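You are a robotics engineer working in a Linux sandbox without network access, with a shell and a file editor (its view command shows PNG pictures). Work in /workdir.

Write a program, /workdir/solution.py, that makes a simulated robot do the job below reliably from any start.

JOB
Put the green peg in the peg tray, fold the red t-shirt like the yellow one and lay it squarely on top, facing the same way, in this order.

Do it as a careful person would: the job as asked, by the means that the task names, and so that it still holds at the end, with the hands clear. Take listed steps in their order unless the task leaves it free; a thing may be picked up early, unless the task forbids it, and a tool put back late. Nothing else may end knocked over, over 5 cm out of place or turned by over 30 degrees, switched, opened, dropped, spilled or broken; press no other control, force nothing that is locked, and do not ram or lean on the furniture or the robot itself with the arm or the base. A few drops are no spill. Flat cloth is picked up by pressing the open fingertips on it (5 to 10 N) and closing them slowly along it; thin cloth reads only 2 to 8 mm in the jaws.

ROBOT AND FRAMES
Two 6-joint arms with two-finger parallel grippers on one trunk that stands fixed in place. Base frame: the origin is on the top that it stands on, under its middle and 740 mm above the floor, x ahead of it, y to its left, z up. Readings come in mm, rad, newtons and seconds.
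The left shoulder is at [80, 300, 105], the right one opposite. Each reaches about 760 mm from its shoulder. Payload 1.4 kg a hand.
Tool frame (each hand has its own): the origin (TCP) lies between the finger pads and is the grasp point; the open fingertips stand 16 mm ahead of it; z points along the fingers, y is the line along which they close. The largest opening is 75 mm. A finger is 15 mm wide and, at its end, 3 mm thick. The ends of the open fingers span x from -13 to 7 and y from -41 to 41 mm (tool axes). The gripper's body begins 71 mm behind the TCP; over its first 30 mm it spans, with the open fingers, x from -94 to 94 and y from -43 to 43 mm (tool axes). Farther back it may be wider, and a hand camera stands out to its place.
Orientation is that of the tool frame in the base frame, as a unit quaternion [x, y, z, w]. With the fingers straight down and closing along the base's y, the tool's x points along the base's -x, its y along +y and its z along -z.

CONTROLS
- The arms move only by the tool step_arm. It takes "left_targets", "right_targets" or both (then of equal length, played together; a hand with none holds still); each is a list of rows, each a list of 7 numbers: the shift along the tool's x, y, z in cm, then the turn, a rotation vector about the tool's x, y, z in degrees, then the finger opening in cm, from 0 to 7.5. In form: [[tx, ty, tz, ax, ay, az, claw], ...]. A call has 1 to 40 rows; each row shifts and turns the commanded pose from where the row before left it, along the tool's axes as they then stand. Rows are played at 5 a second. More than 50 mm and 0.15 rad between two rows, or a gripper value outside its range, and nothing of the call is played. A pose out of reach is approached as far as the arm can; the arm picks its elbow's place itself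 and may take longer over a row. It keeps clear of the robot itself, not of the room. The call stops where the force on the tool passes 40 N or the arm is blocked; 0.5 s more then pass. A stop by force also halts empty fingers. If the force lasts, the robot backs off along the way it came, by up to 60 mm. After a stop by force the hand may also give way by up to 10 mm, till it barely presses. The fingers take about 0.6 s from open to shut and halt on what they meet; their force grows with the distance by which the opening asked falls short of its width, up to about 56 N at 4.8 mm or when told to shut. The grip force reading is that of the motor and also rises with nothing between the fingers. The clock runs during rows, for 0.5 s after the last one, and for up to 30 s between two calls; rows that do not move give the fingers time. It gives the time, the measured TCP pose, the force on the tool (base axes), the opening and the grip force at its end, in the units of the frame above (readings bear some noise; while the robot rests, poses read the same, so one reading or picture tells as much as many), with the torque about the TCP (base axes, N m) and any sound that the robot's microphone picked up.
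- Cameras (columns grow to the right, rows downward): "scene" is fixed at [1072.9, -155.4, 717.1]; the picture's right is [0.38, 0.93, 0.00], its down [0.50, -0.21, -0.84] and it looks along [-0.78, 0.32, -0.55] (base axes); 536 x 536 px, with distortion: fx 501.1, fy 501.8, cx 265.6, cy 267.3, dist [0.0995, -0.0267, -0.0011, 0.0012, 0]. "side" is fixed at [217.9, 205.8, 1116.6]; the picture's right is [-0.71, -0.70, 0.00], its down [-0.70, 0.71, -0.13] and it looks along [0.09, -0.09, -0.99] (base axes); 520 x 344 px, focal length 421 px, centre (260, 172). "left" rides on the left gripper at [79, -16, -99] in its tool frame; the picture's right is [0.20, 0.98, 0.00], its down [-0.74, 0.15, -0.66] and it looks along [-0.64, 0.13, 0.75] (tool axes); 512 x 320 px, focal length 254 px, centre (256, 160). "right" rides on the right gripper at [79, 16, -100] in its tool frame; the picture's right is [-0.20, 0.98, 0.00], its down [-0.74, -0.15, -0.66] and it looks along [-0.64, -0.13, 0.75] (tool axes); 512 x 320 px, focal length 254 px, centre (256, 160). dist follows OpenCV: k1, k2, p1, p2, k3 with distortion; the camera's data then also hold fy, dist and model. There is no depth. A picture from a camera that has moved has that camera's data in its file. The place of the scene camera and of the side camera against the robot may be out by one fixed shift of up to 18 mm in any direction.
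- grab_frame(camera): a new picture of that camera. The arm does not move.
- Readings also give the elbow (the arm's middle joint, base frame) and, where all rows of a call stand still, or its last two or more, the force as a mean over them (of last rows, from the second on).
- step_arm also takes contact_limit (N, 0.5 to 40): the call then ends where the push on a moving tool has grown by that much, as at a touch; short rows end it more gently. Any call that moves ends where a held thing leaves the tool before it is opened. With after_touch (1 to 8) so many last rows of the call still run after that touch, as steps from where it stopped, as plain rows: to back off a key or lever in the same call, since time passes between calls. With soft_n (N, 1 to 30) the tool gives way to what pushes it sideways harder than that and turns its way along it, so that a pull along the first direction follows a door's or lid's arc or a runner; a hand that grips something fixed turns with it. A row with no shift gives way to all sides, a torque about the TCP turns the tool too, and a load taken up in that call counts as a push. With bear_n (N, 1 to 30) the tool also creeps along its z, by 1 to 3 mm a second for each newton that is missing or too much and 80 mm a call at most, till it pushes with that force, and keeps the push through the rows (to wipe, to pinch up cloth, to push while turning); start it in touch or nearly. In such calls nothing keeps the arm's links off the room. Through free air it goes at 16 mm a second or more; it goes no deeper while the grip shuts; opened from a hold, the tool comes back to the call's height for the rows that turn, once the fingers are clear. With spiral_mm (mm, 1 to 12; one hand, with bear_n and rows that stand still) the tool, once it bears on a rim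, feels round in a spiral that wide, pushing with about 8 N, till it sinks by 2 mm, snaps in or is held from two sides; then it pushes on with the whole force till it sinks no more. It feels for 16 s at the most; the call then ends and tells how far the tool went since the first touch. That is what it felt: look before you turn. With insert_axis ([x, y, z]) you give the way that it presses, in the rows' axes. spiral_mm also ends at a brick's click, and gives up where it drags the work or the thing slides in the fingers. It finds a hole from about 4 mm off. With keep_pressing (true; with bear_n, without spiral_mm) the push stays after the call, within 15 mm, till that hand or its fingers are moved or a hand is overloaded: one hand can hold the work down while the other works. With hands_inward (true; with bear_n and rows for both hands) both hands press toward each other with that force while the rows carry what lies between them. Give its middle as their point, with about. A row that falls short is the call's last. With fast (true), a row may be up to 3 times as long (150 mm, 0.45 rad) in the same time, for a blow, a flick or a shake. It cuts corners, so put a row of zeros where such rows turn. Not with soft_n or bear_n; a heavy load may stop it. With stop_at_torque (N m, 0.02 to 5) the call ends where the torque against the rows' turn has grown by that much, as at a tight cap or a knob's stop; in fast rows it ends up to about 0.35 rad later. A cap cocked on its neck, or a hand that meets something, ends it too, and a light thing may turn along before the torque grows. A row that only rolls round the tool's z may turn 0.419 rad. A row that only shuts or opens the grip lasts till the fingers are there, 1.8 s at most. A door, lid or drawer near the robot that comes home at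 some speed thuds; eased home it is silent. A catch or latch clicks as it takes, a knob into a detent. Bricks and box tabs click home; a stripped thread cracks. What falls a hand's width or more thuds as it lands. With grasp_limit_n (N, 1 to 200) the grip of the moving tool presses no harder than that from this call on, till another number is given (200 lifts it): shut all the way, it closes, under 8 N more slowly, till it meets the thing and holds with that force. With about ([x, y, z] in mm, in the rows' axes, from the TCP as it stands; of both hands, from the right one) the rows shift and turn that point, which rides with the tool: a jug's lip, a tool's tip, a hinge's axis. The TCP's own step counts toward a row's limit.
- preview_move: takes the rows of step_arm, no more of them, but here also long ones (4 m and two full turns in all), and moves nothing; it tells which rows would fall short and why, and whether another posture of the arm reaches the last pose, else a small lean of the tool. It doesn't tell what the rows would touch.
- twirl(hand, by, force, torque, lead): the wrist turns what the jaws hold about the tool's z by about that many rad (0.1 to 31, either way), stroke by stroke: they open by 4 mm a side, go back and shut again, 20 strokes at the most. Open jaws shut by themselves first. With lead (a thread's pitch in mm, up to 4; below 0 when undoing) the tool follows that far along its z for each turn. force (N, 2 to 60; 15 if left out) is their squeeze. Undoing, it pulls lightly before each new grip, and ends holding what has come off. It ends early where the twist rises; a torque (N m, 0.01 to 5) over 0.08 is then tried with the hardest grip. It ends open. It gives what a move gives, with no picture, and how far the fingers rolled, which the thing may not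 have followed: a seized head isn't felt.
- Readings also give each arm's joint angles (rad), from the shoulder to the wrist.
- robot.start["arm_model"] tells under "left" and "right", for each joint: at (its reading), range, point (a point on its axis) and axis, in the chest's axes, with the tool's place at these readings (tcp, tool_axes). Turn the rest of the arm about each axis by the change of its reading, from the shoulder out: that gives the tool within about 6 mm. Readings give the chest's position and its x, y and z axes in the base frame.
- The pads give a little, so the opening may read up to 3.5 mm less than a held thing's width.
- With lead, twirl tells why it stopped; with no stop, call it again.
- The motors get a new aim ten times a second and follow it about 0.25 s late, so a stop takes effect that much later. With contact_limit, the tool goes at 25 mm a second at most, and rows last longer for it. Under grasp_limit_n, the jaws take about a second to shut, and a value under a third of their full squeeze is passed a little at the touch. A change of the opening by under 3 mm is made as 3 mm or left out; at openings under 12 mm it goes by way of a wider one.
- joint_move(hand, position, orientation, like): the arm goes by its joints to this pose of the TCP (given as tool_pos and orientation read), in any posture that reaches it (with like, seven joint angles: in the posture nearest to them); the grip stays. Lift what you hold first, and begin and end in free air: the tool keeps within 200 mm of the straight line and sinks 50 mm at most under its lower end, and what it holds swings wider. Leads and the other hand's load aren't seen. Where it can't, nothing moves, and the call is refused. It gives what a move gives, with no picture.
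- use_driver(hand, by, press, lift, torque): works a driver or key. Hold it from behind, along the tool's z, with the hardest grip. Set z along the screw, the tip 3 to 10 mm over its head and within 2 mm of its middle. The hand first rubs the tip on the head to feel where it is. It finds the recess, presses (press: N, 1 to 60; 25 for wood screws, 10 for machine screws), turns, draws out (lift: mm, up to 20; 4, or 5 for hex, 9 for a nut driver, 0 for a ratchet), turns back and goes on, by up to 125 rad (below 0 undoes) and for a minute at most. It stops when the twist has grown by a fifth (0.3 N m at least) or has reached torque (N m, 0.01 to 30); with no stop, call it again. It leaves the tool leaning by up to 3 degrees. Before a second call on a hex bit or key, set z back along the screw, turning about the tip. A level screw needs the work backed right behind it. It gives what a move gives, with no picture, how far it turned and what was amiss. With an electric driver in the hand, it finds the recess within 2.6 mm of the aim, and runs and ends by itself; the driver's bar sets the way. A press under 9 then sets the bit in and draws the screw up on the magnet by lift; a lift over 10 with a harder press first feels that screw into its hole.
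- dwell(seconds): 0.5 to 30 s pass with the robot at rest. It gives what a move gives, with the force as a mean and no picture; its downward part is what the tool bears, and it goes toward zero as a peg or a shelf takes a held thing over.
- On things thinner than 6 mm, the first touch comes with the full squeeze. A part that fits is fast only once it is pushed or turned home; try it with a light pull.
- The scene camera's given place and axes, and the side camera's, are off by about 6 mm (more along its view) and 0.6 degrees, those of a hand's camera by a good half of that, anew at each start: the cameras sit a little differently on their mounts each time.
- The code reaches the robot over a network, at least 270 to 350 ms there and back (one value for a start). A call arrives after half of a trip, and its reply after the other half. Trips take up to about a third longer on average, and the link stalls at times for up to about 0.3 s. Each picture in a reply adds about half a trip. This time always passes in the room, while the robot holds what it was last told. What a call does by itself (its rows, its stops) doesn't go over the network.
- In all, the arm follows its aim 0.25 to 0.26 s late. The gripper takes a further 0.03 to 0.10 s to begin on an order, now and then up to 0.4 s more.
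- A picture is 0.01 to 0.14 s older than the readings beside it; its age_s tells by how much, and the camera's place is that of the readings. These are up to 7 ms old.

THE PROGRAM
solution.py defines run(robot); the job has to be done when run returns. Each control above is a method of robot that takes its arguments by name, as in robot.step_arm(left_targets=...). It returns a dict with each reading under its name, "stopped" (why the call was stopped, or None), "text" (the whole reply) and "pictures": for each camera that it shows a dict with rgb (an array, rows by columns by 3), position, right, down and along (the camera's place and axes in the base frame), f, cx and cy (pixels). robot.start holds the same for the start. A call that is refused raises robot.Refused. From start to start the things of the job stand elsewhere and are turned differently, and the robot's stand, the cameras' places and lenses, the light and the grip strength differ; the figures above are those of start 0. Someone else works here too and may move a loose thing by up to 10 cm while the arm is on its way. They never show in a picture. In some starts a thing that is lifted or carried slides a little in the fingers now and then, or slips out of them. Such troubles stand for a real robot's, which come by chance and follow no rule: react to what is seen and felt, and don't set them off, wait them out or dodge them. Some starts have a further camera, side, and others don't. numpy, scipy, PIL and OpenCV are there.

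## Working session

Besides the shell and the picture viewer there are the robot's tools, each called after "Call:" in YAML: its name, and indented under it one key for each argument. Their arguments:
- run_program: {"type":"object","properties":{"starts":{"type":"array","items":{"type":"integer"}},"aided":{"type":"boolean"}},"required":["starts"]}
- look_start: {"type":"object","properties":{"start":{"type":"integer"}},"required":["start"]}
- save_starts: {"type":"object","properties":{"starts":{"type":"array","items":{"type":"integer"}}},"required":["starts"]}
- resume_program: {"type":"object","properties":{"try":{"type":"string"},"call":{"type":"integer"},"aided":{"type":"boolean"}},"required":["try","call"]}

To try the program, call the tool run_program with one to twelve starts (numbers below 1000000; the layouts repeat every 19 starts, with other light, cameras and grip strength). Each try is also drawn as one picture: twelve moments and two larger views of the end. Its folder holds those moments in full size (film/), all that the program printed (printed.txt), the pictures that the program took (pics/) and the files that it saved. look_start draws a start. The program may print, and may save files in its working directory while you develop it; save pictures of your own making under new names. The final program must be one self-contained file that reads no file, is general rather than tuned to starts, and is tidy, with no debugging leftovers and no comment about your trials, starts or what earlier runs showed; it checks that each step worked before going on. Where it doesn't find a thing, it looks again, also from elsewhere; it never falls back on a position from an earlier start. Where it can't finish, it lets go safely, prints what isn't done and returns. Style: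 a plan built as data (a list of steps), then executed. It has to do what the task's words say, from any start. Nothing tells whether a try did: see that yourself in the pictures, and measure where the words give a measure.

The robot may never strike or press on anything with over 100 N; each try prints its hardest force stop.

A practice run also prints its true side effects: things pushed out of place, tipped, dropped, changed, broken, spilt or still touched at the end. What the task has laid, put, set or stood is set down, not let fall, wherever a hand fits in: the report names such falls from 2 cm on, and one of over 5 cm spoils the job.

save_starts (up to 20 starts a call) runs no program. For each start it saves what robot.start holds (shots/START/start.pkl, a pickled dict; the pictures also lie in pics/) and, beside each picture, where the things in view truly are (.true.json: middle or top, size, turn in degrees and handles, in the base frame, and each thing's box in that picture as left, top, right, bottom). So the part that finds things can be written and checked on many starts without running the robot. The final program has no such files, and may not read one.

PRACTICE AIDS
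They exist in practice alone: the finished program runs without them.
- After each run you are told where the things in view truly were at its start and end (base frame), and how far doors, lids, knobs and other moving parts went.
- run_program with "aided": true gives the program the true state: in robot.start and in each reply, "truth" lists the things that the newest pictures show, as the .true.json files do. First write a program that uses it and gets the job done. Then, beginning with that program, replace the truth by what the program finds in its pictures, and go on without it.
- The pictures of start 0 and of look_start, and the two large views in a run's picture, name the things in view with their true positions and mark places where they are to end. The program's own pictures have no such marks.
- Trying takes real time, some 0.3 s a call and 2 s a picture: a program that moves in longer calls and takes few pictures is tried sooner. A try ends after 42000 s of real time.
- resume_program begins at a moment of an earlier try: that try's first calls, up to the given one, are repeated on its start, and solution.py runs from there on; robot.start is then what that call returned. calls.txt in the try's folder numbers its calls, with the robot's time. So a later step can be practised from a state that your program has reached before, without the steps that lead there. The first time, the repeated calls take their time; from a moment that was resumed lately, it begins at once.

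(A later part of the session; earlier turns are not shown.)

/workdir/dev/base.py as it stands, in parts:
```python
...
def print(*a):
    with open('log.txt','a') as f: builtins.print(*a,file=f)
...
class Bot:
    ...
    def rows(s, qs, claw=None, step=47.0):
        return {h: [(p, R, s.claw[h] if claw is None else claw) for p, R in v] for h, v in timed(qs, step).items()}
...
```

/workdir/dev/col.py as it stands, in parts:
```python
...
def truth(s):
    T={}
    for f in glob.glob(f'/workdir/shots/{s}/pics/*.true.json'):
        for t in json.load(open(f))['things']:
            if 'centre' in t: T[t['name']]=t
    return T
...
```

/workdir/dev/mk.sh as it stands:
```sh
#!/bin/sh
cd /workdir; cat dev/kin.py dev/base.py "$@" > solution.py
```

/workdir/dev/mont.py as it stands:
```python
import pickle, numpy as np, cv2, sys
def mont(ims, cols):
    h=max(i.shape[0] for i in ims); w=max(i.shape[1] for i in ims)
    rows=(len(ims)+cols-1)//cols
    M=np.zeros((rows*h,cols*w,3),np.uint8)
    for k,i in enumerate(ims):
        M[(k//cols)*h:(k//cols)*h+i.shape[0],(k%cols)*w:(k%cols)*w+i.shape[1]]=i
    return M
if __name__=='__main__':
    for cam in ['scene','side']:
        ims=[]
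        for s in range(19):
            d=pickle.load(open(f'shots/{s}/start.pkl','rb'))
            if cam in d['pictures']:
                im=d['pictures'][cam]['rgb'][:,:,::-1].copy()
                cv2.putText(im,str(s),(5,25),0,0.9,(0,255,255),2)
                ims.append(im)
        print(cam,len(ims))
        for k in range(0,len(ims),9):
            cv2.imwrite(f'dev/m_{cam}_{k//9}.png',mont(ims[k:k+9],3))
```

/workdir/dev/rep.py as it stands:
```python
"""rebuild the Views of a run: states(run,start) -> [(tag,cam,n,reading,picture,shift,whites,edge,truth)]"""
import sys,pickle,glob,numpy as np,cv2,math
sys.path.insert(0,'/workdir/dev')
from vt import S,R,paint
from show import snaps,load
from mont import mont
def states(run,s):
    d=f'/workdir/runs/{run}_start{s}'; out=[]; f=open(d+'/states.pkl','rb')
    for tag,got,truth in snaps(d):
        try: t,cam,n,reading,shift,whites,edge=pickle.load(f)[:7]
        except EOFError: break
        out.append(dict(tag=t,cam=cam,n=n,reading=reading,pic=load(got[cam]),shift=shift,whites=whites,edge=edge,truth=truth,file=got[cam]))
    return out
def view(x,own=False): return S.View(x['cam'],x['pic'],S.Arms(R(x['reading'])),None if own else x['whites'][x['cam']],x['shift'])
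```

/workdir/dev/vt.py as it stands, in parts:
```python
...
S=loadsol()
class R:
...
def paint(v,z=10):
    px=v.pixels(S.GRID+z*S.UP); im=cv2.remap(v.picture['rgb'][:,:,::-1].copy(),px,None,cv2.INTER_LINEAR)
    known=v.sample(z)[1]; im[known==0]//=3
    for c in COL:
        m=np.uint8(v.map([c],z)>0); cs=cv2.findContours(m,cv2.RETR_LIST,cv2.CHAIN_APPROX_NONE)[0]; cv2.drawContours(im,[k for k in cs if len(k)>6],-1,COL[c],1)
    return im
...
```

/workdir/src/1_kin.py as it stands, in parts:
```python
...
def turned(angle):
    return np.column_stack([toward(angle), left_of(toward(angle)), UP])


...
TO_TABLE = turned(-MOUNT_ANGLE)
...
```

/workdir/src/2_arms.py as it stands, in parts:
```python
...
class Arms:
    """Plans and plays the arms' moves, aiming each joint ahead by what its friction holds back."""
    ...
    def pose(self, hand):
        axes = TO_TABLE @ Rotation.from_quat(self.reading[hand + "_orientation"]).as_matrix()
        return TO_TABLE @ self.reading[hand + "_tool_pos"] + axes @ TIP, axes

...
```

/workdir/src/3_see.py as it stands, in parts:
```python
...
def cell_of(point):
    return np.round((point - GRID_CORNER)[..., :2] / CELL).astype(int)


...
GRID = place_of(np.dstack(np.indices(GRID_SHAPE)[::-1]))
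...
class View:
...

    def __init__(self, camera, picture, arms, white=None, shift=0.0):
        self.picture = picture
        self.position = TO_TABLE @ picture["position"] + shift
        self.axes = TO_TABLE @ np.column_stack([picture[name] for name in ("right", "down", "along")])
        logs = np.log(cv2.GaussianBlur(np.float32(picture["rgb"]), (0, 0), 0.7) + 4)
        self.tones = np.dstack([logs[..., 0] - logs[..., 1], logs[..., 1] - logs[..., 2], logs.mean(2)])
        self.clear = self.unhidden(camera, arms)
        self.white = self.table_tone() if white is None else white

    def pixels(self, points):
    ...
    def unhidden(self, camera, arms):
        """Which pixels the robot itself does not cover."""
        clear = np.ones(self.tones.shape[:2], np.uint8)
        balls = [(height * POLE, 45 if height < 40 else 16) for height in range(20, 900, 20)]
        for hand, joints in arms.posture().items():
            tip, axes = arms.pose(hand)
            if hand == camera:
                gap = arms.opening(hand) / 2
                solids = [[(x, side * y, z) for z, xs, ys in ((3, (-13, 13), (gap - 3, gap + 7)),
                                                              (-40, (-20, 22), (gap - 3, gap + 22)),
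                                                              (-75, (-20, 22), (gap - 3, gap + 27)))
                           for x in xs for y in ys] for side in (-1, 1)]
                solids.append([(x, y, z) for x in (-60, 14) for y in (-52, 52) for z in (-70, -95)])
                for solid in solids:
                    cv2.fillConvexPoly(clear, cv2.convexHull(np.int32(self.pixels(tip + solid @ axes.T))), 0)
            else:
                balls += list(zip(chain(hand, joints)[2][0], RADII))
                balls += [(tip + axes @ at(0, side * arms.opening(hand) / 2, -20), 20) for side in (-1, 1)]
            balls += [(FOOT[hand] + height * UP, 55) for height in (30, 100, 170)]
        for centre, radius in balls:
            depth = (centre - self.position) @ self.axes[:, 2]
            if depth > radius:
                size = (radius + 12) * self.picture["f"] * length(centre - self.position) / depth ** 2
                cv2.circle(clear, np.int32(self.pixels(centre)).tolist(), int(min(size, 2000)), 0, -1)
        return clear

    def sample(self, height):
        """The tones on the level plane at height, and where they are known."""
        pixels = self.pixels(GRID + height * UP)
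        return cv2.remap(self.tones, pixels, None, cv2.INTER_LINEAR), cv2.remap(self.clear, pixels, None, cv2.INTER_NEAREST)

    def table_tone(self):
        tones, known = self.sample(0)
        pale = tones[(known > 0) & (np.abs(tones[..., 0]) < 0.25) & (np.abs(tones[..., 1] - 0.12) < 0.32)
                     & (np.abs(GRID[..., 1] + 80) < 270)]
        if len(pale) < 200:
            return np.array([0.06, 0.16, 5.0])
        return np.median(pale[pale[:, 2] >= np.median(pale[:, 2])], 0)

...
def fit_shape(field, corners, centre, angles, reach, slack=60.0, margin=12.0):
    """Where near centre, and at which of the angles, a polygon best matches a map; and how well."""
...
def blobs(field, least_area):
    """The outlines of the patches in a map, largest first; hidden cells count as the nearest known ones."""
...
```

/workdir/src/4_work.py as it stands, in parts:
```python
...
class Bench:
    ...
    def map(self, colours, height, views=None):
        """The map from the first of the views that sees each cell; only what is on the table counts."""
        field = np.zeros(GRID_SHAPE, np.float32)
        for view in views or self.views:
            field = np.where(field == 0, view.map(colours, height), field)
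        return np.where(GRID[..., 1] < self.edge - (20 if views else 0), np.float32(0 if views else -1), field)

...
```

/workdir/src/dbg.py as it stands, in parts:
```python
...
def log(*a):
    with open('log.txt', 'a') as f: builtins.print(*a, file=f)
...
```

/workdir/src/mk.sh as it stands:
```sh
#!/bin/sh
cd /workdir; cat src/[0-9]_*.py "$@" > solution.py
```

View /workdir/dev/o.png

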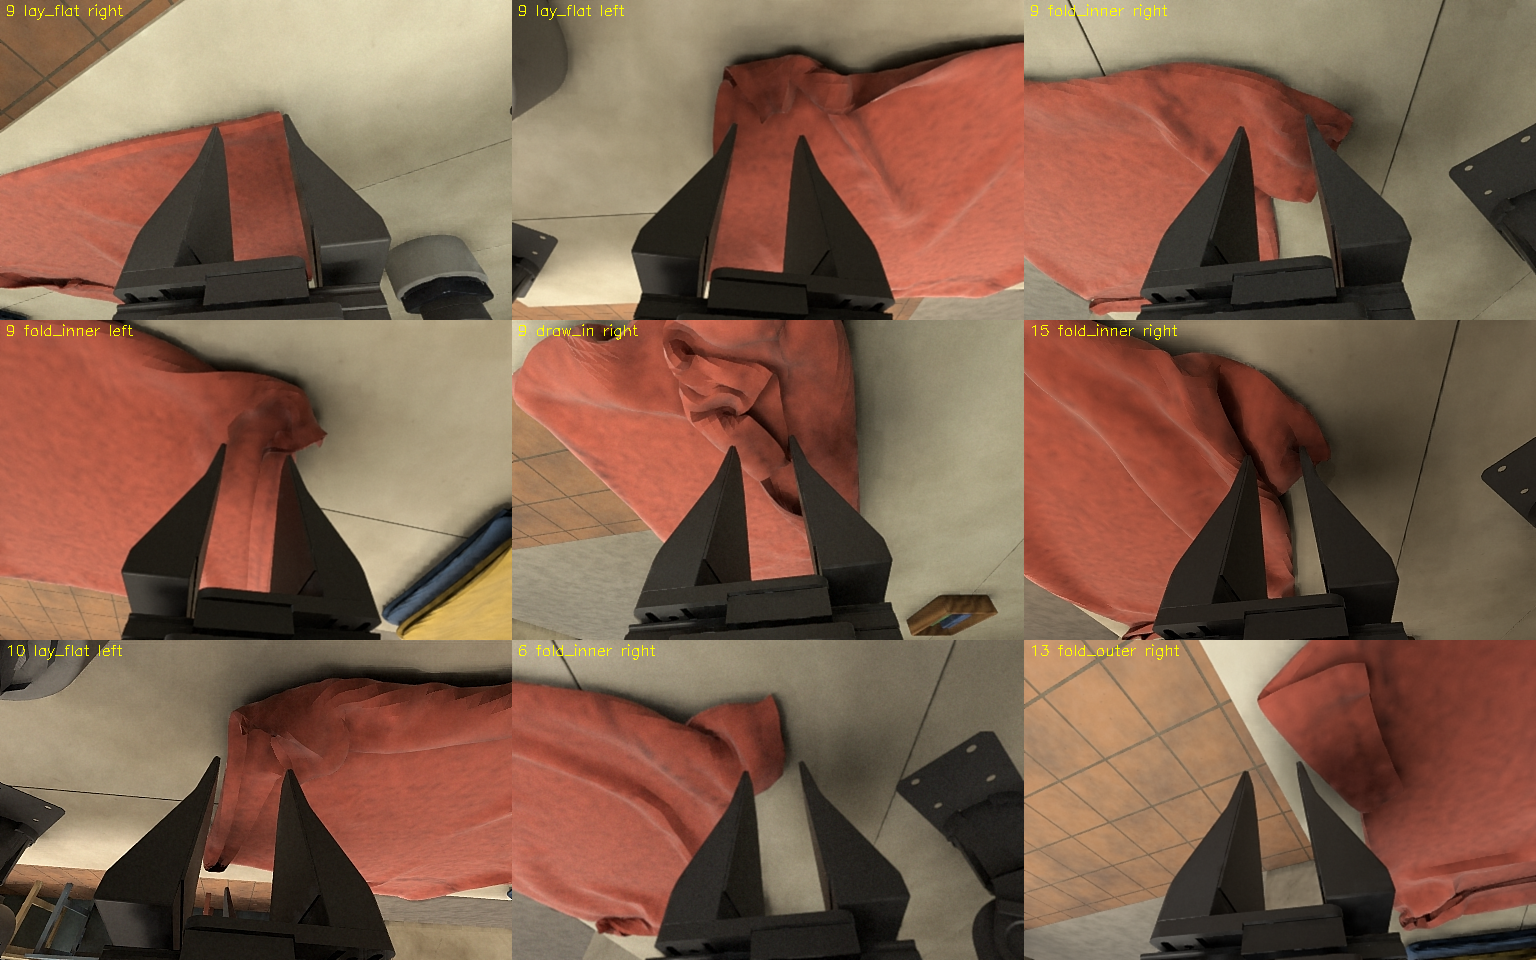

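View /workdir/runs/010_start9/film.png

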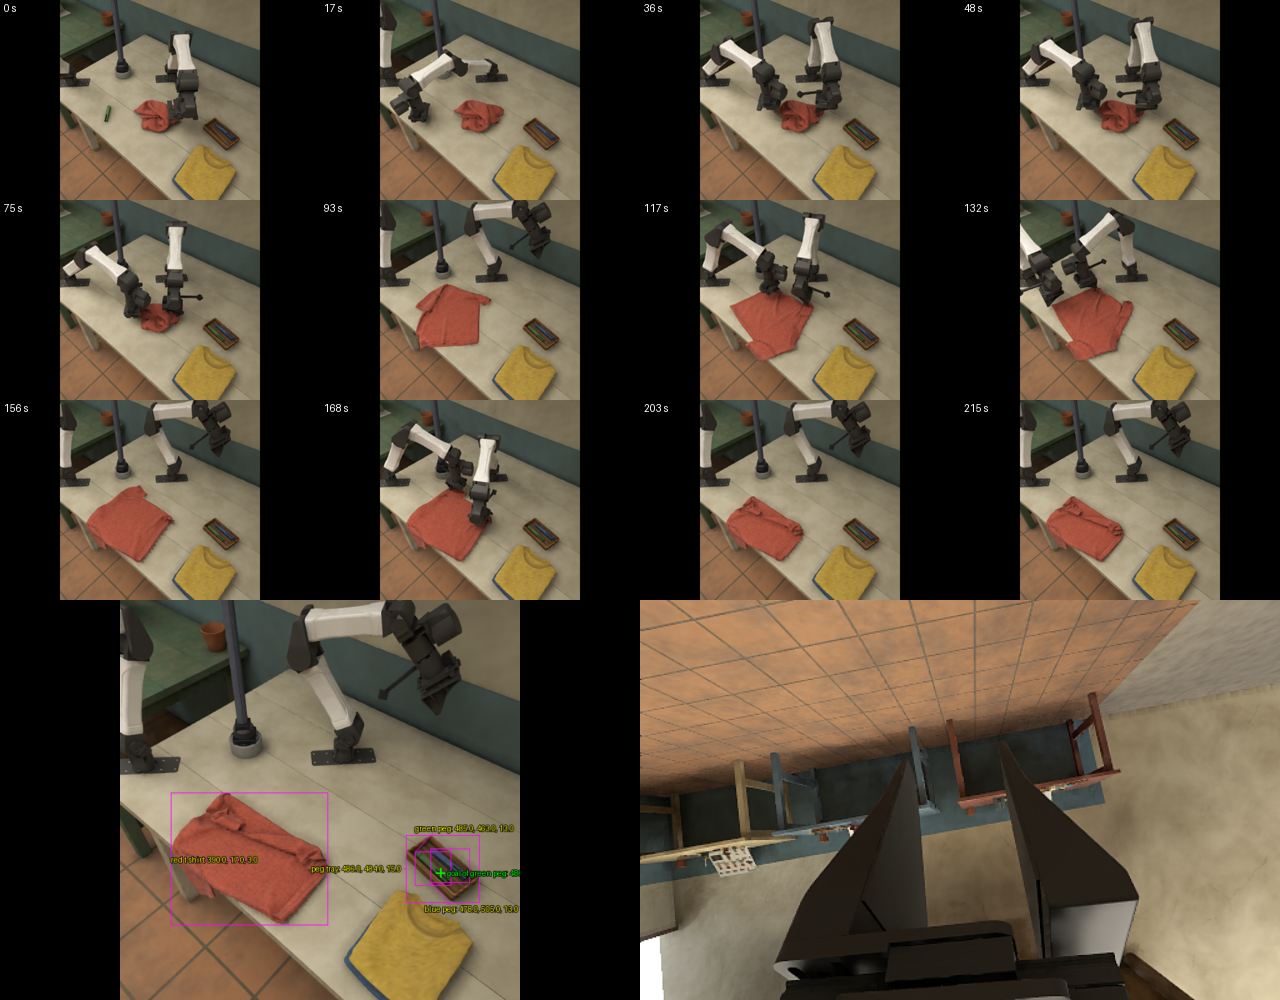

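```bash
cd /workdir
python3 - <<'E'
import re,glob,numpy as np,math
np.set_printoptions(precision=1,suppress=True,linewidth=200)
F={'left':np.array([255,170]),'right':np.array([-170,-255])}
def arr(s): return np.array([float(x) for x in s.split()])
for d in sorted(glob.glob('runs/010_start*')):
    L=open(d+'/log.txt').read().split('\n'); var=eval(L[0][L[0].index('{'):]); last={}; tag=''
    for l in L:
        if l.startswith('=='): tag=l.split()[1]
        m=re.match(r'\s+(left|right) at \[(.*?)\] err \[(.*?)\] jerr \[(.*?)\] tilt (\d+) open (\S+) F \[(.*?)\]',l)
        if m:
            h=m[1]; p,e,j,f=arr(m[2]),arr(m[3]),arr(m[4]),arr(m[7])
            if tag=='open_heap' or (var['sweep']==0 and tag!='put_peg'):
                if float(m[6])<9 and (p-e)[2]<0 and h in last:
                    t,e0=last[h]; r=(t[:2]-F[h]); R=np.linalg.norm(r); r/=R; n=np.array([-r[1],r[0]]); o=(p-t)[:2]
                    print(d[-7:],tag,h,'r',round(R),'tilt',m[5],'before',np.array([e0[:2]@r,e0[:2]@n,e0[2]]),'aim',np.array([(p-e-t)[:2]@r,(p-e)[2]]),'end',np.array([o@r,o@n,p[2]]),'F',np.array([f[:2]@r,f[:2]@n,f[2]]),'open',m[6])
            last[h]=(p-e,e)
E
```

```text
_start0 open_heap right r 368 tilt 3 before [6.1 1.8 3. ] aim [ -4.3 -13.3] end [13.9 -0.3  2.7] F [0.9 0.4 9.8] open 5.8
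_start0 open_heap left r 238 tilt 2 before [0.9 2.2 0.7] aim [-5.  -7.1] end [11.3 -0.5  0.3] F [ 0.   0.9 10. ] open 4.1
start10 open_heap right r 406 tilt 2 before [ 0.6 -2.1  3.2] aim [ -5.4 -15.9] end [8.4 0.3 3.2] F [-0.4  0.8 12.2] open 4.8
start10 open_heap left r 272 tilt 2 before [0.7 0.4 0.6] aim [-7.7 -8.8] end [ 6.9 -2.1 -0.6] F [-1.4  0.7 10.1] open 5.1
start12 open_heap right r 405 tilt 3 before [5.5 1.6 3.1] aim [ -5.3 -15.8] end [13.4 -4.4  6.1] F [-0.9  0.3 11.3] open 6.2
start12 open_heap left r 268 tilt 2 before [ 0.5  0.2 -2. ] aim [-7.1 -8.6] end [-7.5 -2.7 -1.7] F [ 0.2  0.2 11. ] open 4.3
start13 open_heap right r 478 tilt 7 before [ 2.1  0.  -3.3] aim [ -6.5 -20.8] end [16.4  3.2  8.5] F [-2.8  1.2 11.5] open 4.4
start13 open_heap left r 264 tilt 4 before [ 0.5 -1.3 -2.6] aim [-8.5 -8.6] end [-15.9   1.3   0.9] F [-2.   0.1 14.6] open 6.9
start13 bare_hem right r 610 tilt 40 before [-2.4 -1.1  0.4] aim [-31.8 -42.7] end [ 5.6  9.8 14.7] F [ 0.5  0.7 12.5] open 4.1
start13 bare_hem left r 243 tilt 0 before [-0.   0.9 -0.4] aim [-0.7 -6. ] end [ 0.7 -0.7 -0.7] F [-0.   0.4  9.4] open 0.0
start13 bare_hem right r 627 tilt 46 before [ -0.6   0.1 -10.8] aim [-34.1 -48.2] end [ 5.   8.  15.6] F [-2.7 -1.4 10.6] open 3.0
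start13 bare_hem left r 233 tilt 1 before [ 1.1 -0.7 -0.7] aim [-0.7 -5.6] end [-0.5 -3.   3.1] F [ 2.4  1.3 11.2] open 6.0
start13 lay_flat left r 213 tilt 0 before [ 1.6  0.7 -3.5] aim [-0.8 -3.9] end [1.3 0.9 5.5] F [ 1.2 -0.6 13.1] open 1.8
start13 lay_flat right r 251 tilt 1 before [ 2.  -1.8 -1.1] aim [-9.6 -6.2] end [ 2.2 -1.9  4.8] F [-0.8 -0.6 12. ] open 2.3
start13 fold_inner right r 434 tilt 2 before [3.5 1.  4.3] aim [ -3.7 -15.7] end [ 4.6 -0.2  8. ] F [-2.8 -0.9  9.9] open 4.4
start13 fold_inner left r 284 tilt 12 before [ 1.5 -4.  -0.3] aim [-12.2  -7.3] end [-1.4  0.9  4.9] F [2.  1.7 8.7] open 5.8
start13 fold_outer right r 309 tilt 1 before [-0.2  1.1  1.5] aim [-1.3 -7.9] end [-0.7 -1.   3.3] F [ 0.9  0.2 10.7] open 3.9
start13 fold_outer left r 487 tilt 8 before [ 3.7 -0.1  4.1] aim [ -8.5 -19.5] end [-0.4 -7.3  2.1] F [-3.2 -2.4 10.1] open 0.0
start13 fold_outer right r 336 tilt 2 before [-0.7 -0.5 -2.3] aim [-1.5 -9.3] end [-2.1  6.3  2.7] F [-1.2 -0.7 10.5] open 0.0
start13 fold_outer left r 469 tilt 8 before [-0.1  1.7 -4.8] aim [ -9.3 -18.1] end [-0.9  0.1  2.7] F [ 1.8  3.5 12.6] open 4.1
start15 open_heap right r 321 tilt 3 before [ 4.5 -3.  -1. ] aim [ -3.2 -10.6] end [9.7 3.8 2.6] F [-1.8 -0.5 11.7] open 6.2
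start15 open_heap left r 246 tilt 1 before [ 0.  -4.8 -1.7] aim [-2.8 -7.2] end [5.9 2.2 2.2] F [ 0.7  0.5 12.1] open 4.3
_start2 open_heap right r 421 tilt 3 before [ 6.4 -0.8  5.6] aim [ -8.4 -17.2] end [11.5  5.5  1.2] F [-1.2 -0.6  9.9] open 4.6
_start2 open_heap left r 359 tilt 2 before [ 0.  -1.  -1.1] aim [ -5.3 -13. ] end [ 9.1 -2.9  0.9] F [ 0.5 -1.1 10.1] open 5.1
_start2 open_heap right r 327 tilt 0 before [ 0.3 -0.4 -1.1] aim [ -1.5 -10.8] end [-1.8 -1.   0.8] F [-0.4  1.5 12.6] open 4.1
_start2 open_heap left r 173 tilt 2 before [2.2 2.1 0.2] aim [-2.3 -5. ] end [-8.4 -3.9  1.5] F [-0.1 -1.8 12.8] open 5.5
_start3 open_heap right r 420 tilt 3 before [ 1.9 -0.3  1.6] aim [ -5.7 -16.9] end [ 9.  -0.6  5.1] F [-1.5  0.1 10.7] open 4.3
_start3 open_heap left r 209 tilt 2 before [-1.8 -1.  -2.1] aim [-7.  -6.4] end [11.7 -1.7  0.1] F [-1.5  1.5 10.5] open 6.2
_start3 bare_hem right r 538 tilt 19 before [-2.8 -0.2  0.5] aim [-19.1 -26.4] end [-3.7 -2.1  4.8] F [-0.3 -0.3 10.4] open 3.7
_start3 bare_hem left r 198 tilt 3 before [ 0.8 -0.3  0.3] aim [-0.4 -4.5] end [ -4.2 -10.5   2.9] F [ 0.9  0.8 12.2] open 7.1
_start3 lay_flat left r 242 tilt 12 before [ 0.  -1.8  1.7] aim [-11.1  -5.5] end [-3.5  6.9  7. ] F [ 1.1 -1.3 15.1] open 2.5
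_start3 lay_flat right r 241 tilt 12 before [ 1.8 -0.1 -0.7] aim [-9.7 -5.2] end [-10.2   1.7   4.2] F [-0.4  0.9 12.7] open 6.5
_start3 fold_inner right r 366 tilt 2 before [1.6 0.7 2.5] aim [ -1.8 -11.1] end [-0.1 -8.   7.2] F [ 0.   0.7 13.9] open 6.5
_start3 fold_inner left r 300 tilt 1 before [ 1.3 -0.3 -0.3] aim [-4.7 -7.7] end [-1.7  2.2  3.4] F [ 0.   1.1 13.3] open 3.4
_start3 fold_outer right r 471 tilt 15 before [ 0.4  1.  -0.6] aim [-14.4 -19.2] end [-1.5  5.9  5.2] F [-1.6  1.4 10.6] open 2.5
_start3 fold_outer left r 442 tilt 18 before [ 1.8 -0.4  2.7] aim [ -3.6 -20.4] end [1.3 0.9 2. ] F [-0.1 -1.2  9.7] open 2.5
_start3 fold_half left r 259 tilt 34 before [-0.8 -0.1 -1.5] aim [-4.4 -5.5] end [-4.2 -0.8  5.7] F [-0.9  1.8 13. ] open 4.3
_start3 fold_half right r 632 tilt 46 before [-1.7 -1.  -7.2] aim [-37.2 -49.5] end [3.1 2.2 8.4] F [0.4 0.2 9.5] open 3.1
_start6 open_heap right r 511 tilt 12 before [3.1 3.2 3.7] aim [-12.3 -26.9] end [-1.   2.   0.8] F [-3.  -1.8  8.4] open 2.5
_start6 open_heap left r 359 tilt 1 before [0.8 1.  0.7] aim [ -5.2 -13. ] end [-3.2  1.6 -2.1] F [-1.   0.9  9.8] open 5.2
_start9 open_heap right r 455 tilt 3 before [ 4.6 -4.   7.4] aim [ -6.  -19.5] end [10.8 -2.2  5.3] F [-0.5  1.   9.9] open 4.1
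_start9 open_heap left r 278 tilt 3 before [ 1.9 -2.2  1.7] aim [-9.7 -9.3] end [11.4 -1.8  5. ] F [ 0.7 -1.1 12.3] open 5.1
```

```bash
cd /workdir && python3 - <<'E'
import sys; sys.path.insert(0,'dev')
from rep import *
HALF=np.array([(0,15),(60,-5),(148,35),(243,115),(190,198),(148,178),(148,413),(0,413)],float)
ims=[]
for s in (0,3,6,9,10,12,13,15):
    x=[x for x in states('010',s) if x['tag']=='bare_hem' and x['cam']=='side'][-1]; v=view(x)
    f=np.where(S.GRID[...,1]<x['edge'],np.float32(0),v.map(['red'],3)); o=S.blobs(np.where(S.GRID[...,1]<x['edge'],np.float32(-1),f),8000)[0]
    pts=np.vstack([HALF,HALF[::-1]*[-1,1]]); P=np.column_stack([209-pts[:,1],-pts[:,0]])
    c,a,sc=S.fit_shape(f,P,o.mean(0),np.radians(np.arange(-24,12,1.5)),70,200)
    im=cv2.remap(v.picture['rgb'][:,:,::-1].copy(),v.pixels(S.GRID+3*S.UP),None,cv2.INTER_CUBIC); im=cv2.resize(im,None,fx=1.5,fy=1.5,interpolation=cv2.INTER_CUBIC)
    Q=c+P@S.turned(a)[:,:2].T; cv2.polylines(im,[np.int32(((Q-S.GRID_CORNER)[:,:2]/2+.5)*1.5)],True,(0,255,0),1)
    im=im[40:460,160:610][::-1].copy(); cv2.putText(im,f'{s} {sc:.2f} {math.degrees(a):.0f}',(5,15),0,0.5,(0,255,255),1); ims.append(im)
cv2.imwrite('dev/o.png',mont(ims,4))
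E
```

```text
(no output)
```

View /workdir/dev/o.png

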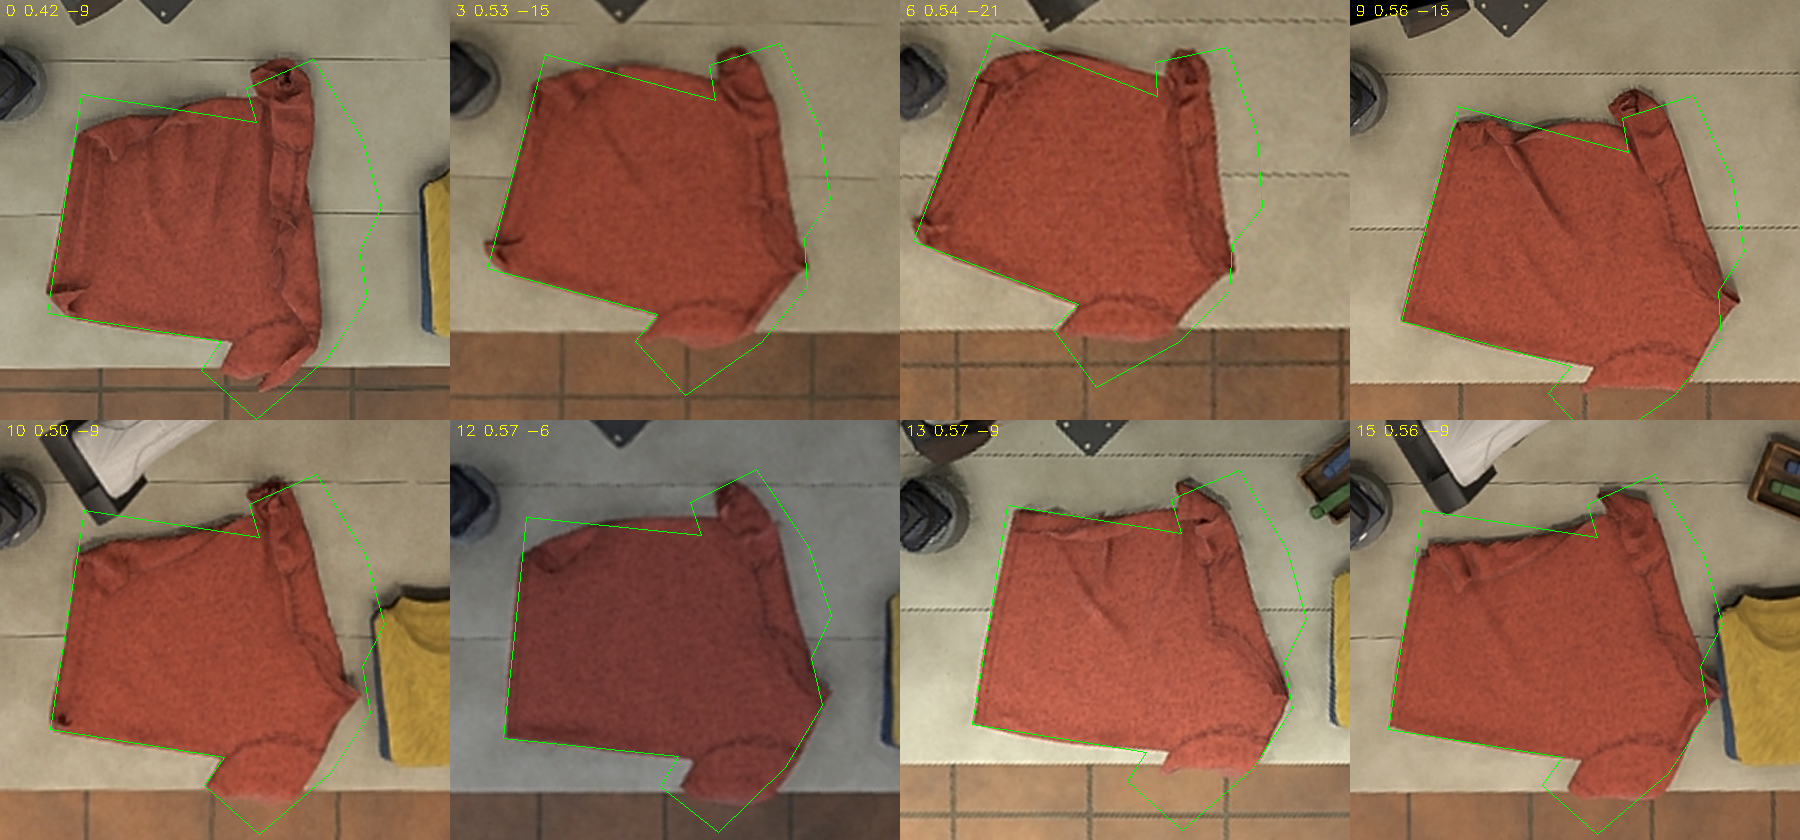

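```bash
cd /workdir && cat > dev/ed.py <<'E'
def sub(f,a,b,n=1):
    f='/workdir/src/'+f if '/' not in f else f
    s=open(f).read(); assert a in s,(f,a); open(f,'w').write(s.replace(a,b) if n==0 else s.replace(a,b,n))
def block(f,start,end,new):
    """replace from start up to (not including) end"""
    f='/workdir/src/'+f if '/' not in f else f
    s=open(f).read(); i=s.index(start); j=s.index(end,i+1) if end else len(s); open(f,'w').write(s[:i]+new+s[j:])
E
python3 - <<'E'
import sys; sys.path.insert(0,'/workdir/dev')
from ed import *
block('3_see.py','        for centre, radius in balls:\n            depth','    def sample','''        rows, columns = np.indices(clear.shape)[:, 1::3, 1::3]
        rays = np.dstack([columns - self.picture["cx"], rows - self.picture["cy"], np.full(rows.shape, self.picture["f"])])
        rays = rays @ self.axes.T / np.linalg.norm(rays, axis=2, keepdims=True)
        centres, radii = (np.array(column) for column in zip(*balls))
        tangents = np.sqrt(np.maximum(1, ((centres - self.position) ** 2).sum(1) - (radii + 12) ** 2))
        free = np.uint8((rays @ (centres - self.position).T < tangents).all(2))
        return clear * cv2.resize(free, clear.shape[::-1], interpolation=cv2.INTER_NEAREST)

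''')
sub('3_see.py','''        self.white = self.table_tone() if white is None else white''','''        self.white = self.table_tone(white)''')
sub('3_see.py','def __init__(self, camera, picture, arms, white=None, shift=0.0):','def __init__(self, camera, picture, arms, white=np.array([0.06, 0.16, 5.0]), shift=0.0):')
block('3_see.py','    def table_tone','    def map','''    def table_tone(self, usual):
        """The tone of the bare table, or the usual one where too little of it shows."""
        tones, known = self.sample(0)
        pale = tones[(known > 0) & (np.abs(tones[..., 0]) < 0.25) & (np.abs(tones[..., 1] - 0.12) < 0.32)
                     & (np.abs(GRID[..., 1] + 80) < 250)]
        return np.median(pale[pale[:, 2] >= np.median(pale[:, 2])], 0) if len(pale) > 400 else usual

''')
sub('/workdir/dev/rep.py',"None if own else x['whites'][x['cam']]","x['whites'][x['cam']]")
E
src/mk.sh && python3 - <<'E'
import sys; sys.path.insert(0,'/workdir/dev')
from rep import *
ims=[]
for s in (0,3,9,10,13,12):
  X=[x for x in states('010',s) if x['tag']=='put_peg' and x['cam']=='left']
  for x in X[-2:]:
    v=view(x); cam='left'
    tip=S.Arms(R(x['reading'])).pose(cam)[0]; c=S.cell_of(tip); im=paint(v,12 if x is X[-2] else 30); im=cv2.copyMakeBorder(im,80,80,80,80,0)[c[1]:c[1]+160,c[0]:c[0]+160][::-1]
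    ims.append(cv2.resize(np.hstack([x['pic']['rgb'][:,:,::-1],cv2.resize(im,(320,320))]),None,fx=.8,fy=.8))
cv2.imwrite('/workdir/dev/o.png',mont(ims,2))
E
grep -h -E "again|box .'brown|box ..green" runs/010_start1[03]/log.txt | cut -c1-170
```

```text
   box ['green'] Box(centre=array([ -12., -300.,   12.]), angle=np.float64(0.3479304449576242), size=(100.5604248046875, 19.60611915588379))
   box ('brown', 'blue', 'green') Box(centre=array([702.,   8.,  30.]), angle=np.float64(0.30288483946315603), size=(156.1768035888672, 90.91423034667969))
   again ['green'] (array([-4., 12.,  0.]), -4)
   again ('brown', 'blue', 'green') (array([ 0., -2.,  0.]), 0)
   box ('brown', 'blue', 'green') Box(centre=array([700.,  22.,  30.]), angle=np.float64(0.294730107047279), size=(156.99673461914062, 90.90364837646484))
   box ['green'] Box(centre=array([ 134., -230.,   12.]), angle=np.float64(-0.34302393683380306), size=(101.8426513671875, 20.71832275390625))
   box ('brown', 'blue', 'green') Box(centre=array([558.,  76.,  30.]), angle=np.float64(0.6434590009892226), size=(152.9542694091797, 85.72234344482422))
   again ['green'] (array([ 40., -24.,   0.]), 4)
   again ('brown', 'blue', 'green') (array([-28.,  10.,   0.]), 0)
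   box ('brown', 'blue', 'green') Box(centre=array([592.,  48.,  30.]), angle=np.float64(0.6673062103913097), size=(169.0473175048828, 85.54717254638672))
```

View /workdir/dev/o.png

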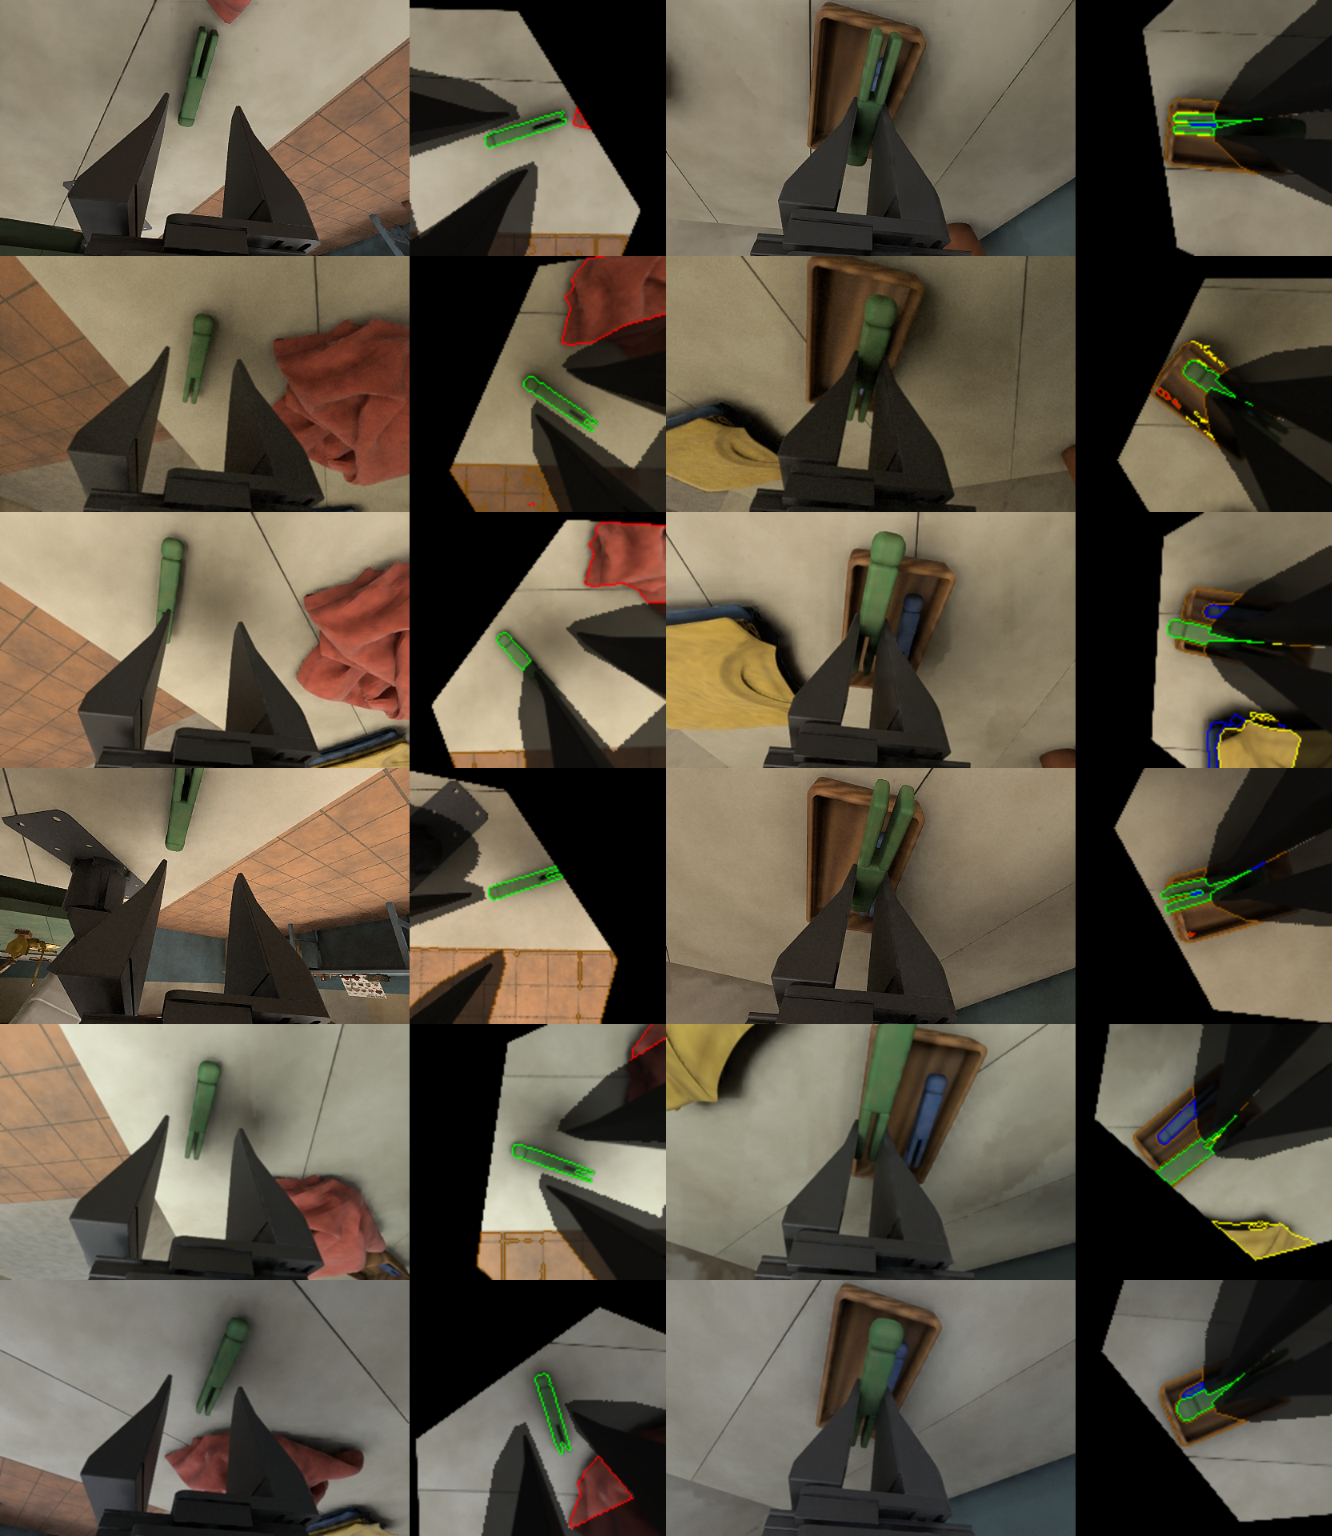

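```bash
cd /workdir && grep -h -B4 -A2 -E "out of reach|left the tool" runs/010_start[23]/log.txt | cut -c1-330 | head -40; grep -h -A12 "== put_peg 0" runs/010_start6/log.txt | tail -7| cut -c1-170; python3 - <<'E'
import sys; sys.path.insert(0,'/workdir/dev')
from rep import *
from col import truth
for n in range(19):
    T=truth(n); f=lambda k:(S.TO_TABLE@T[k]['centre'])[:2].round().astype(int).tolist()
    print(n,'pile',f('folded yellow t-shirt'),round(T['folded yellow t-shirt']['yaw']-45),'tray',f('peg tray'),round(T['peg tray']['yaw']-45),'heap',f('red t-shirt'),'peg',f('green peg'))
E
```

```text
     left at [ 467.7 -130.8    0.9] err [  3.3 -15.4  13.9] jerr [-0.2 -1.4 -1.2 -0.7 -1.9 -1.2] tilt 2 open 5.1 F [-0.6 -1.  10.1]
[52.5s real 619] open_heap rows 38  
     right at [ 98.8 -70.4  12.4] err [17.9  4.8  2.4] jerr [-0.4 -0.3 -0.2 -3.2 -1.7 -0.7] tilt 2 open 4.4 F [ 0.6 -3.7  2.5]
     left at [344.8  -6.5  10. ] err [-8.3  4.3  0. ] jerr [-0.6  0.2  0.1  1.6 -0.6  0. ] tilt 2 open 4.6 F [ 1.1 -1.6  0.3]
[53.8s real 657] open_heap rows 6  ["right hand out of reach, approached as far as the arm can: row 2 (row 2: the arm would meet the robot's body; short by 12.0 mm and 0.052 rad)"]
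     right at [ 86.3 -67.2  12.1] err [  5.4   8.  -77.9] jerr [ -1.3   5.3  11.  -17.    2.6   3.5] tilt 3 open 55.2 F [ 0.9 -1.5  1.5]
     left at [356.1 -10.2   9.7] err [  3.    0.6 -80.3] jerr [ -0.2   4.5  15.  -19.8   1.1   0.3] tilt 1 open 55.0 F [-0.3 -0.3 -3.2]
   SETBACK a pose was out of reach
[56.0s real 711] open_heap rows 7  
     left at [361.7 -16.8 124.7] err [ 5.6 -6.5  9.7] jerr [-0.  -1.7 -1.  -1.1  0.1  0.1] tilt 4 open 40.2 F [-1.2 -0.7 -3. ]
--
     left at [387.9  14.   31.2] err [ 2.5 -1.8  0.2] jerr [-0.1 -0.2  0.2 -0.7  0.5  0. ] tilt 1 open 53.9 F [ 3.1 -1.7  0.7]
[54.8s real 224] open_heap rows 2  
     right at [ 238.1 -143.8   25. ] err [7.  2.5 4. ] jerr [-0.2 -0.4 -0.2 -1.2  0.7  0.2] tilt 2 open 54.6 F [ 0.1 -0.9  2.3]
     left at [383.5  14.9  17.2] err [-1.9 -0.9 -3.8] jerr [-0.   0.4  0.5 -0.7 -0.7  0.4] tilt 1 open 53.9 F [-0.6 -1.   2.3]
[58.8s real 364] open_heap rows 9 stopped in row 8 (right hand): the held thing left the tool; the commanded pose is now the measured one ['stopped in row 8 (right hand): the held thing left the tool; the commanded pose is now the measured one']
     right at [ 239.3 -144.8    6.9] err [12.7  6.3 23.5] jerr [ 0.3 -2.6 -1.5 -0.2  0.6 -0.2] tilt 2 open 13.3 F [1.  0.  3.3]
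     left at [391.6   7.6   1.7] err [ 13.2 -11.1   8. ] jerr [ 0.  -0.7 -1.3 -1.6  2.  -1.1] tilt 2 open 13.6 F [-1.1 -0.1  2.7]
   SETBACK stopped in row 8 (right hand): the held thing left the tool; the commanded pose is now the measured one
[61.1s real 436] open_heap rows 7  
     left at [392.5   7.9 118.7] err [0.9 0.4 3.7] jerr [ 0.1 -0.5 -0.4  0.3  0.2  0.1] tilt 3 open 40.0 F [-1.  -0.2 -2.9]
--
     right at [ 445.7 -117.8   17.8] err [-1.4 -1.3 -7.2] jerr [-0.1  0.6  0.1  0.   0.   0.4] tilt 44 open 32.5 F [6.5 9.8 0.3]
[249.3s real 3106] fold_half rows 16  
     left at [434.9 -10.6   5.7] err [-4.9 -5.1 11.2] jerr [ 0.  -1.3 -0.7  2.2 -2.3  0.4] tilt 34 open 4.3 F [ 0.6  1.9 13. ]
     right at [ 449.6 -113.7    8.4] err [38.7 11.2 57.9] jerr [ 0.1 -3.1 -1.6 -6.7  1.  -0.5] tilt 46 open 3.1 F [0.3 0.3 9.5]
[252.0s real 3156] fold_half rows 21  ['left hand out of reach, approached as far as the arm can: row 9 (row 9: the arm would meet the other arm; short by 8.0 mm and 0.052 rad)']
     left at [343.1 -36.9 124.6] err [208.   55.3 102.6] jerr [ 63.7 -49.   19.9   0.3 -33.8  63.1] tilt 9 open 4.3 F [ 2.2  0.  -1.6]
     right at [ 348.4 -141.5  142.4] err [213.4  56.4 120.4] jerr [  3.9  52.6 -96.6  48.8   0.7  -1. ] tilt 33 open 2.8 F [6.4 7.2 4.7]
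   SETBACK a pose was out of reach
[253.6s real 3176] fold_half rows 4  ['right hand out of reach, approached as far as the arm can: row 1 (row 1: the arm would meet the other arm; short by 5.0 mm and 0.087 rad)']
     left at [346.2 -33.4 128.3] err [3.  3.5 3.7] jerr [-6.  -0.9 -0.1 -0.2  8.4 -4.3] tilt 9 open 13.3 F [ 0.1 -1.  -0.7]
     right at [ 340.6 -143.6  137.7] err [-7.8 -2.1 -4.7] jerr [  1.   17.1 -34.   33.6  -2.7  -2.1] tilt 31 open 13.0 F [6.5 8.6 4.6]
   SETBACK in let_go a pose was out of reach
   box ('brown', 'blue', 'green') Box(centre=array([710., 138.,  30.]), angle=np.float64(-0.4918092208772684), size=(157.8478546142578, 93.81464385986328))
   box ['yellow'] Box(centre=array([ 756., -154.,   42.]), angle=np.float64(-1.3618345876551372), size=(226.04176330566406, 182.99609375))
[11.9s real 21] put_peg rows 31  
     left at [  42.2 -229.    63.9] err [6.2 3.7 4.9] jerr [-0.1 -1.1  0.9  0.7  1.3 -0.5] tilt 3 open 45.0 F [-1.9  9.9 -3.1]
   again ['green'] (array([12., -6.,  0.]), 0)
[14.3s real 27] put_peg rows 4  
     left at [  33.3 -244.9   38.2] err [-2.7 -6.9  4.2] jerr [ 0.1 -1.2  1.1 -2.3  0.2  0. ] tilt 2 open 45.0 F [-1.7 10.2 -1.4]
0 pile [635, -222] 1 tray [675, 79] -3 heap [299, -151] peg [120, -236]
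1 pile [592, -218] -4 tray [533, 33] 0 heap [325, -147] peg [8, -283]
2 pile [717, -221] 5 tray [594, 27] 16 heap [359, -163] peg [64, -308]
3 pile [764, -169] -4 tray [677, 126] -36 heap [330, -86] peg [206, -240]
4 pile [692, -177] 1 tray [602, 109] 5 heap [285, -170] peg [125, -207]
5 pile [601, -164] 7 tray [526, 72] 31 heap [213, -112] peg [61, -195]
6 pile [765, -165] 8 tray [726, 129] -28 heap [444, -113] peg [33, -237]
7 pile [758, -219] 7 tray [653, 107] -15 heap [387, -187] peg [267, -51]
8 pile [792, -158] 1 tray [649, 69] -16 heap [388, -185] peg [93, -72]
9 pile [737, -219] 0 tray [686, 0] -13 heap [393, -106] peg [175, -273]
10 pile [576, -219] 4 tray [706, 20] 17 heap [338, -153] peg [-9, -286]
11 pile [781, -161] 6 tray [624, 76] -17 heap [394, -98] peg [134, -108]
12 pile [649, -211] -2 tray [660, 114] 26 heap [335, -147] peg [174, -59]
13 pile [621, -170] -2 tray [568, 66] 39 heap [372, -95] peg [148, -238]
14 pile [703, -206] 3 tray [603, 73] -7 heap [383, -168] peg [88, -133]
15 pile [571, -216] 5 tray [603, 21] -22 heap [244, -176] peg [90, -260]
16 pile [600, -218] -1 tray [564, -4] 3 heap [306, -194] peg [58, -272]
17 pile [457, -217] -6 tray [510, 16] -32 heap [133, -157] peg [-34, -117]
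18 pile [583, -216] 2 tray [668, 64] -35 heap [369, -195] peg [139, -131]
```

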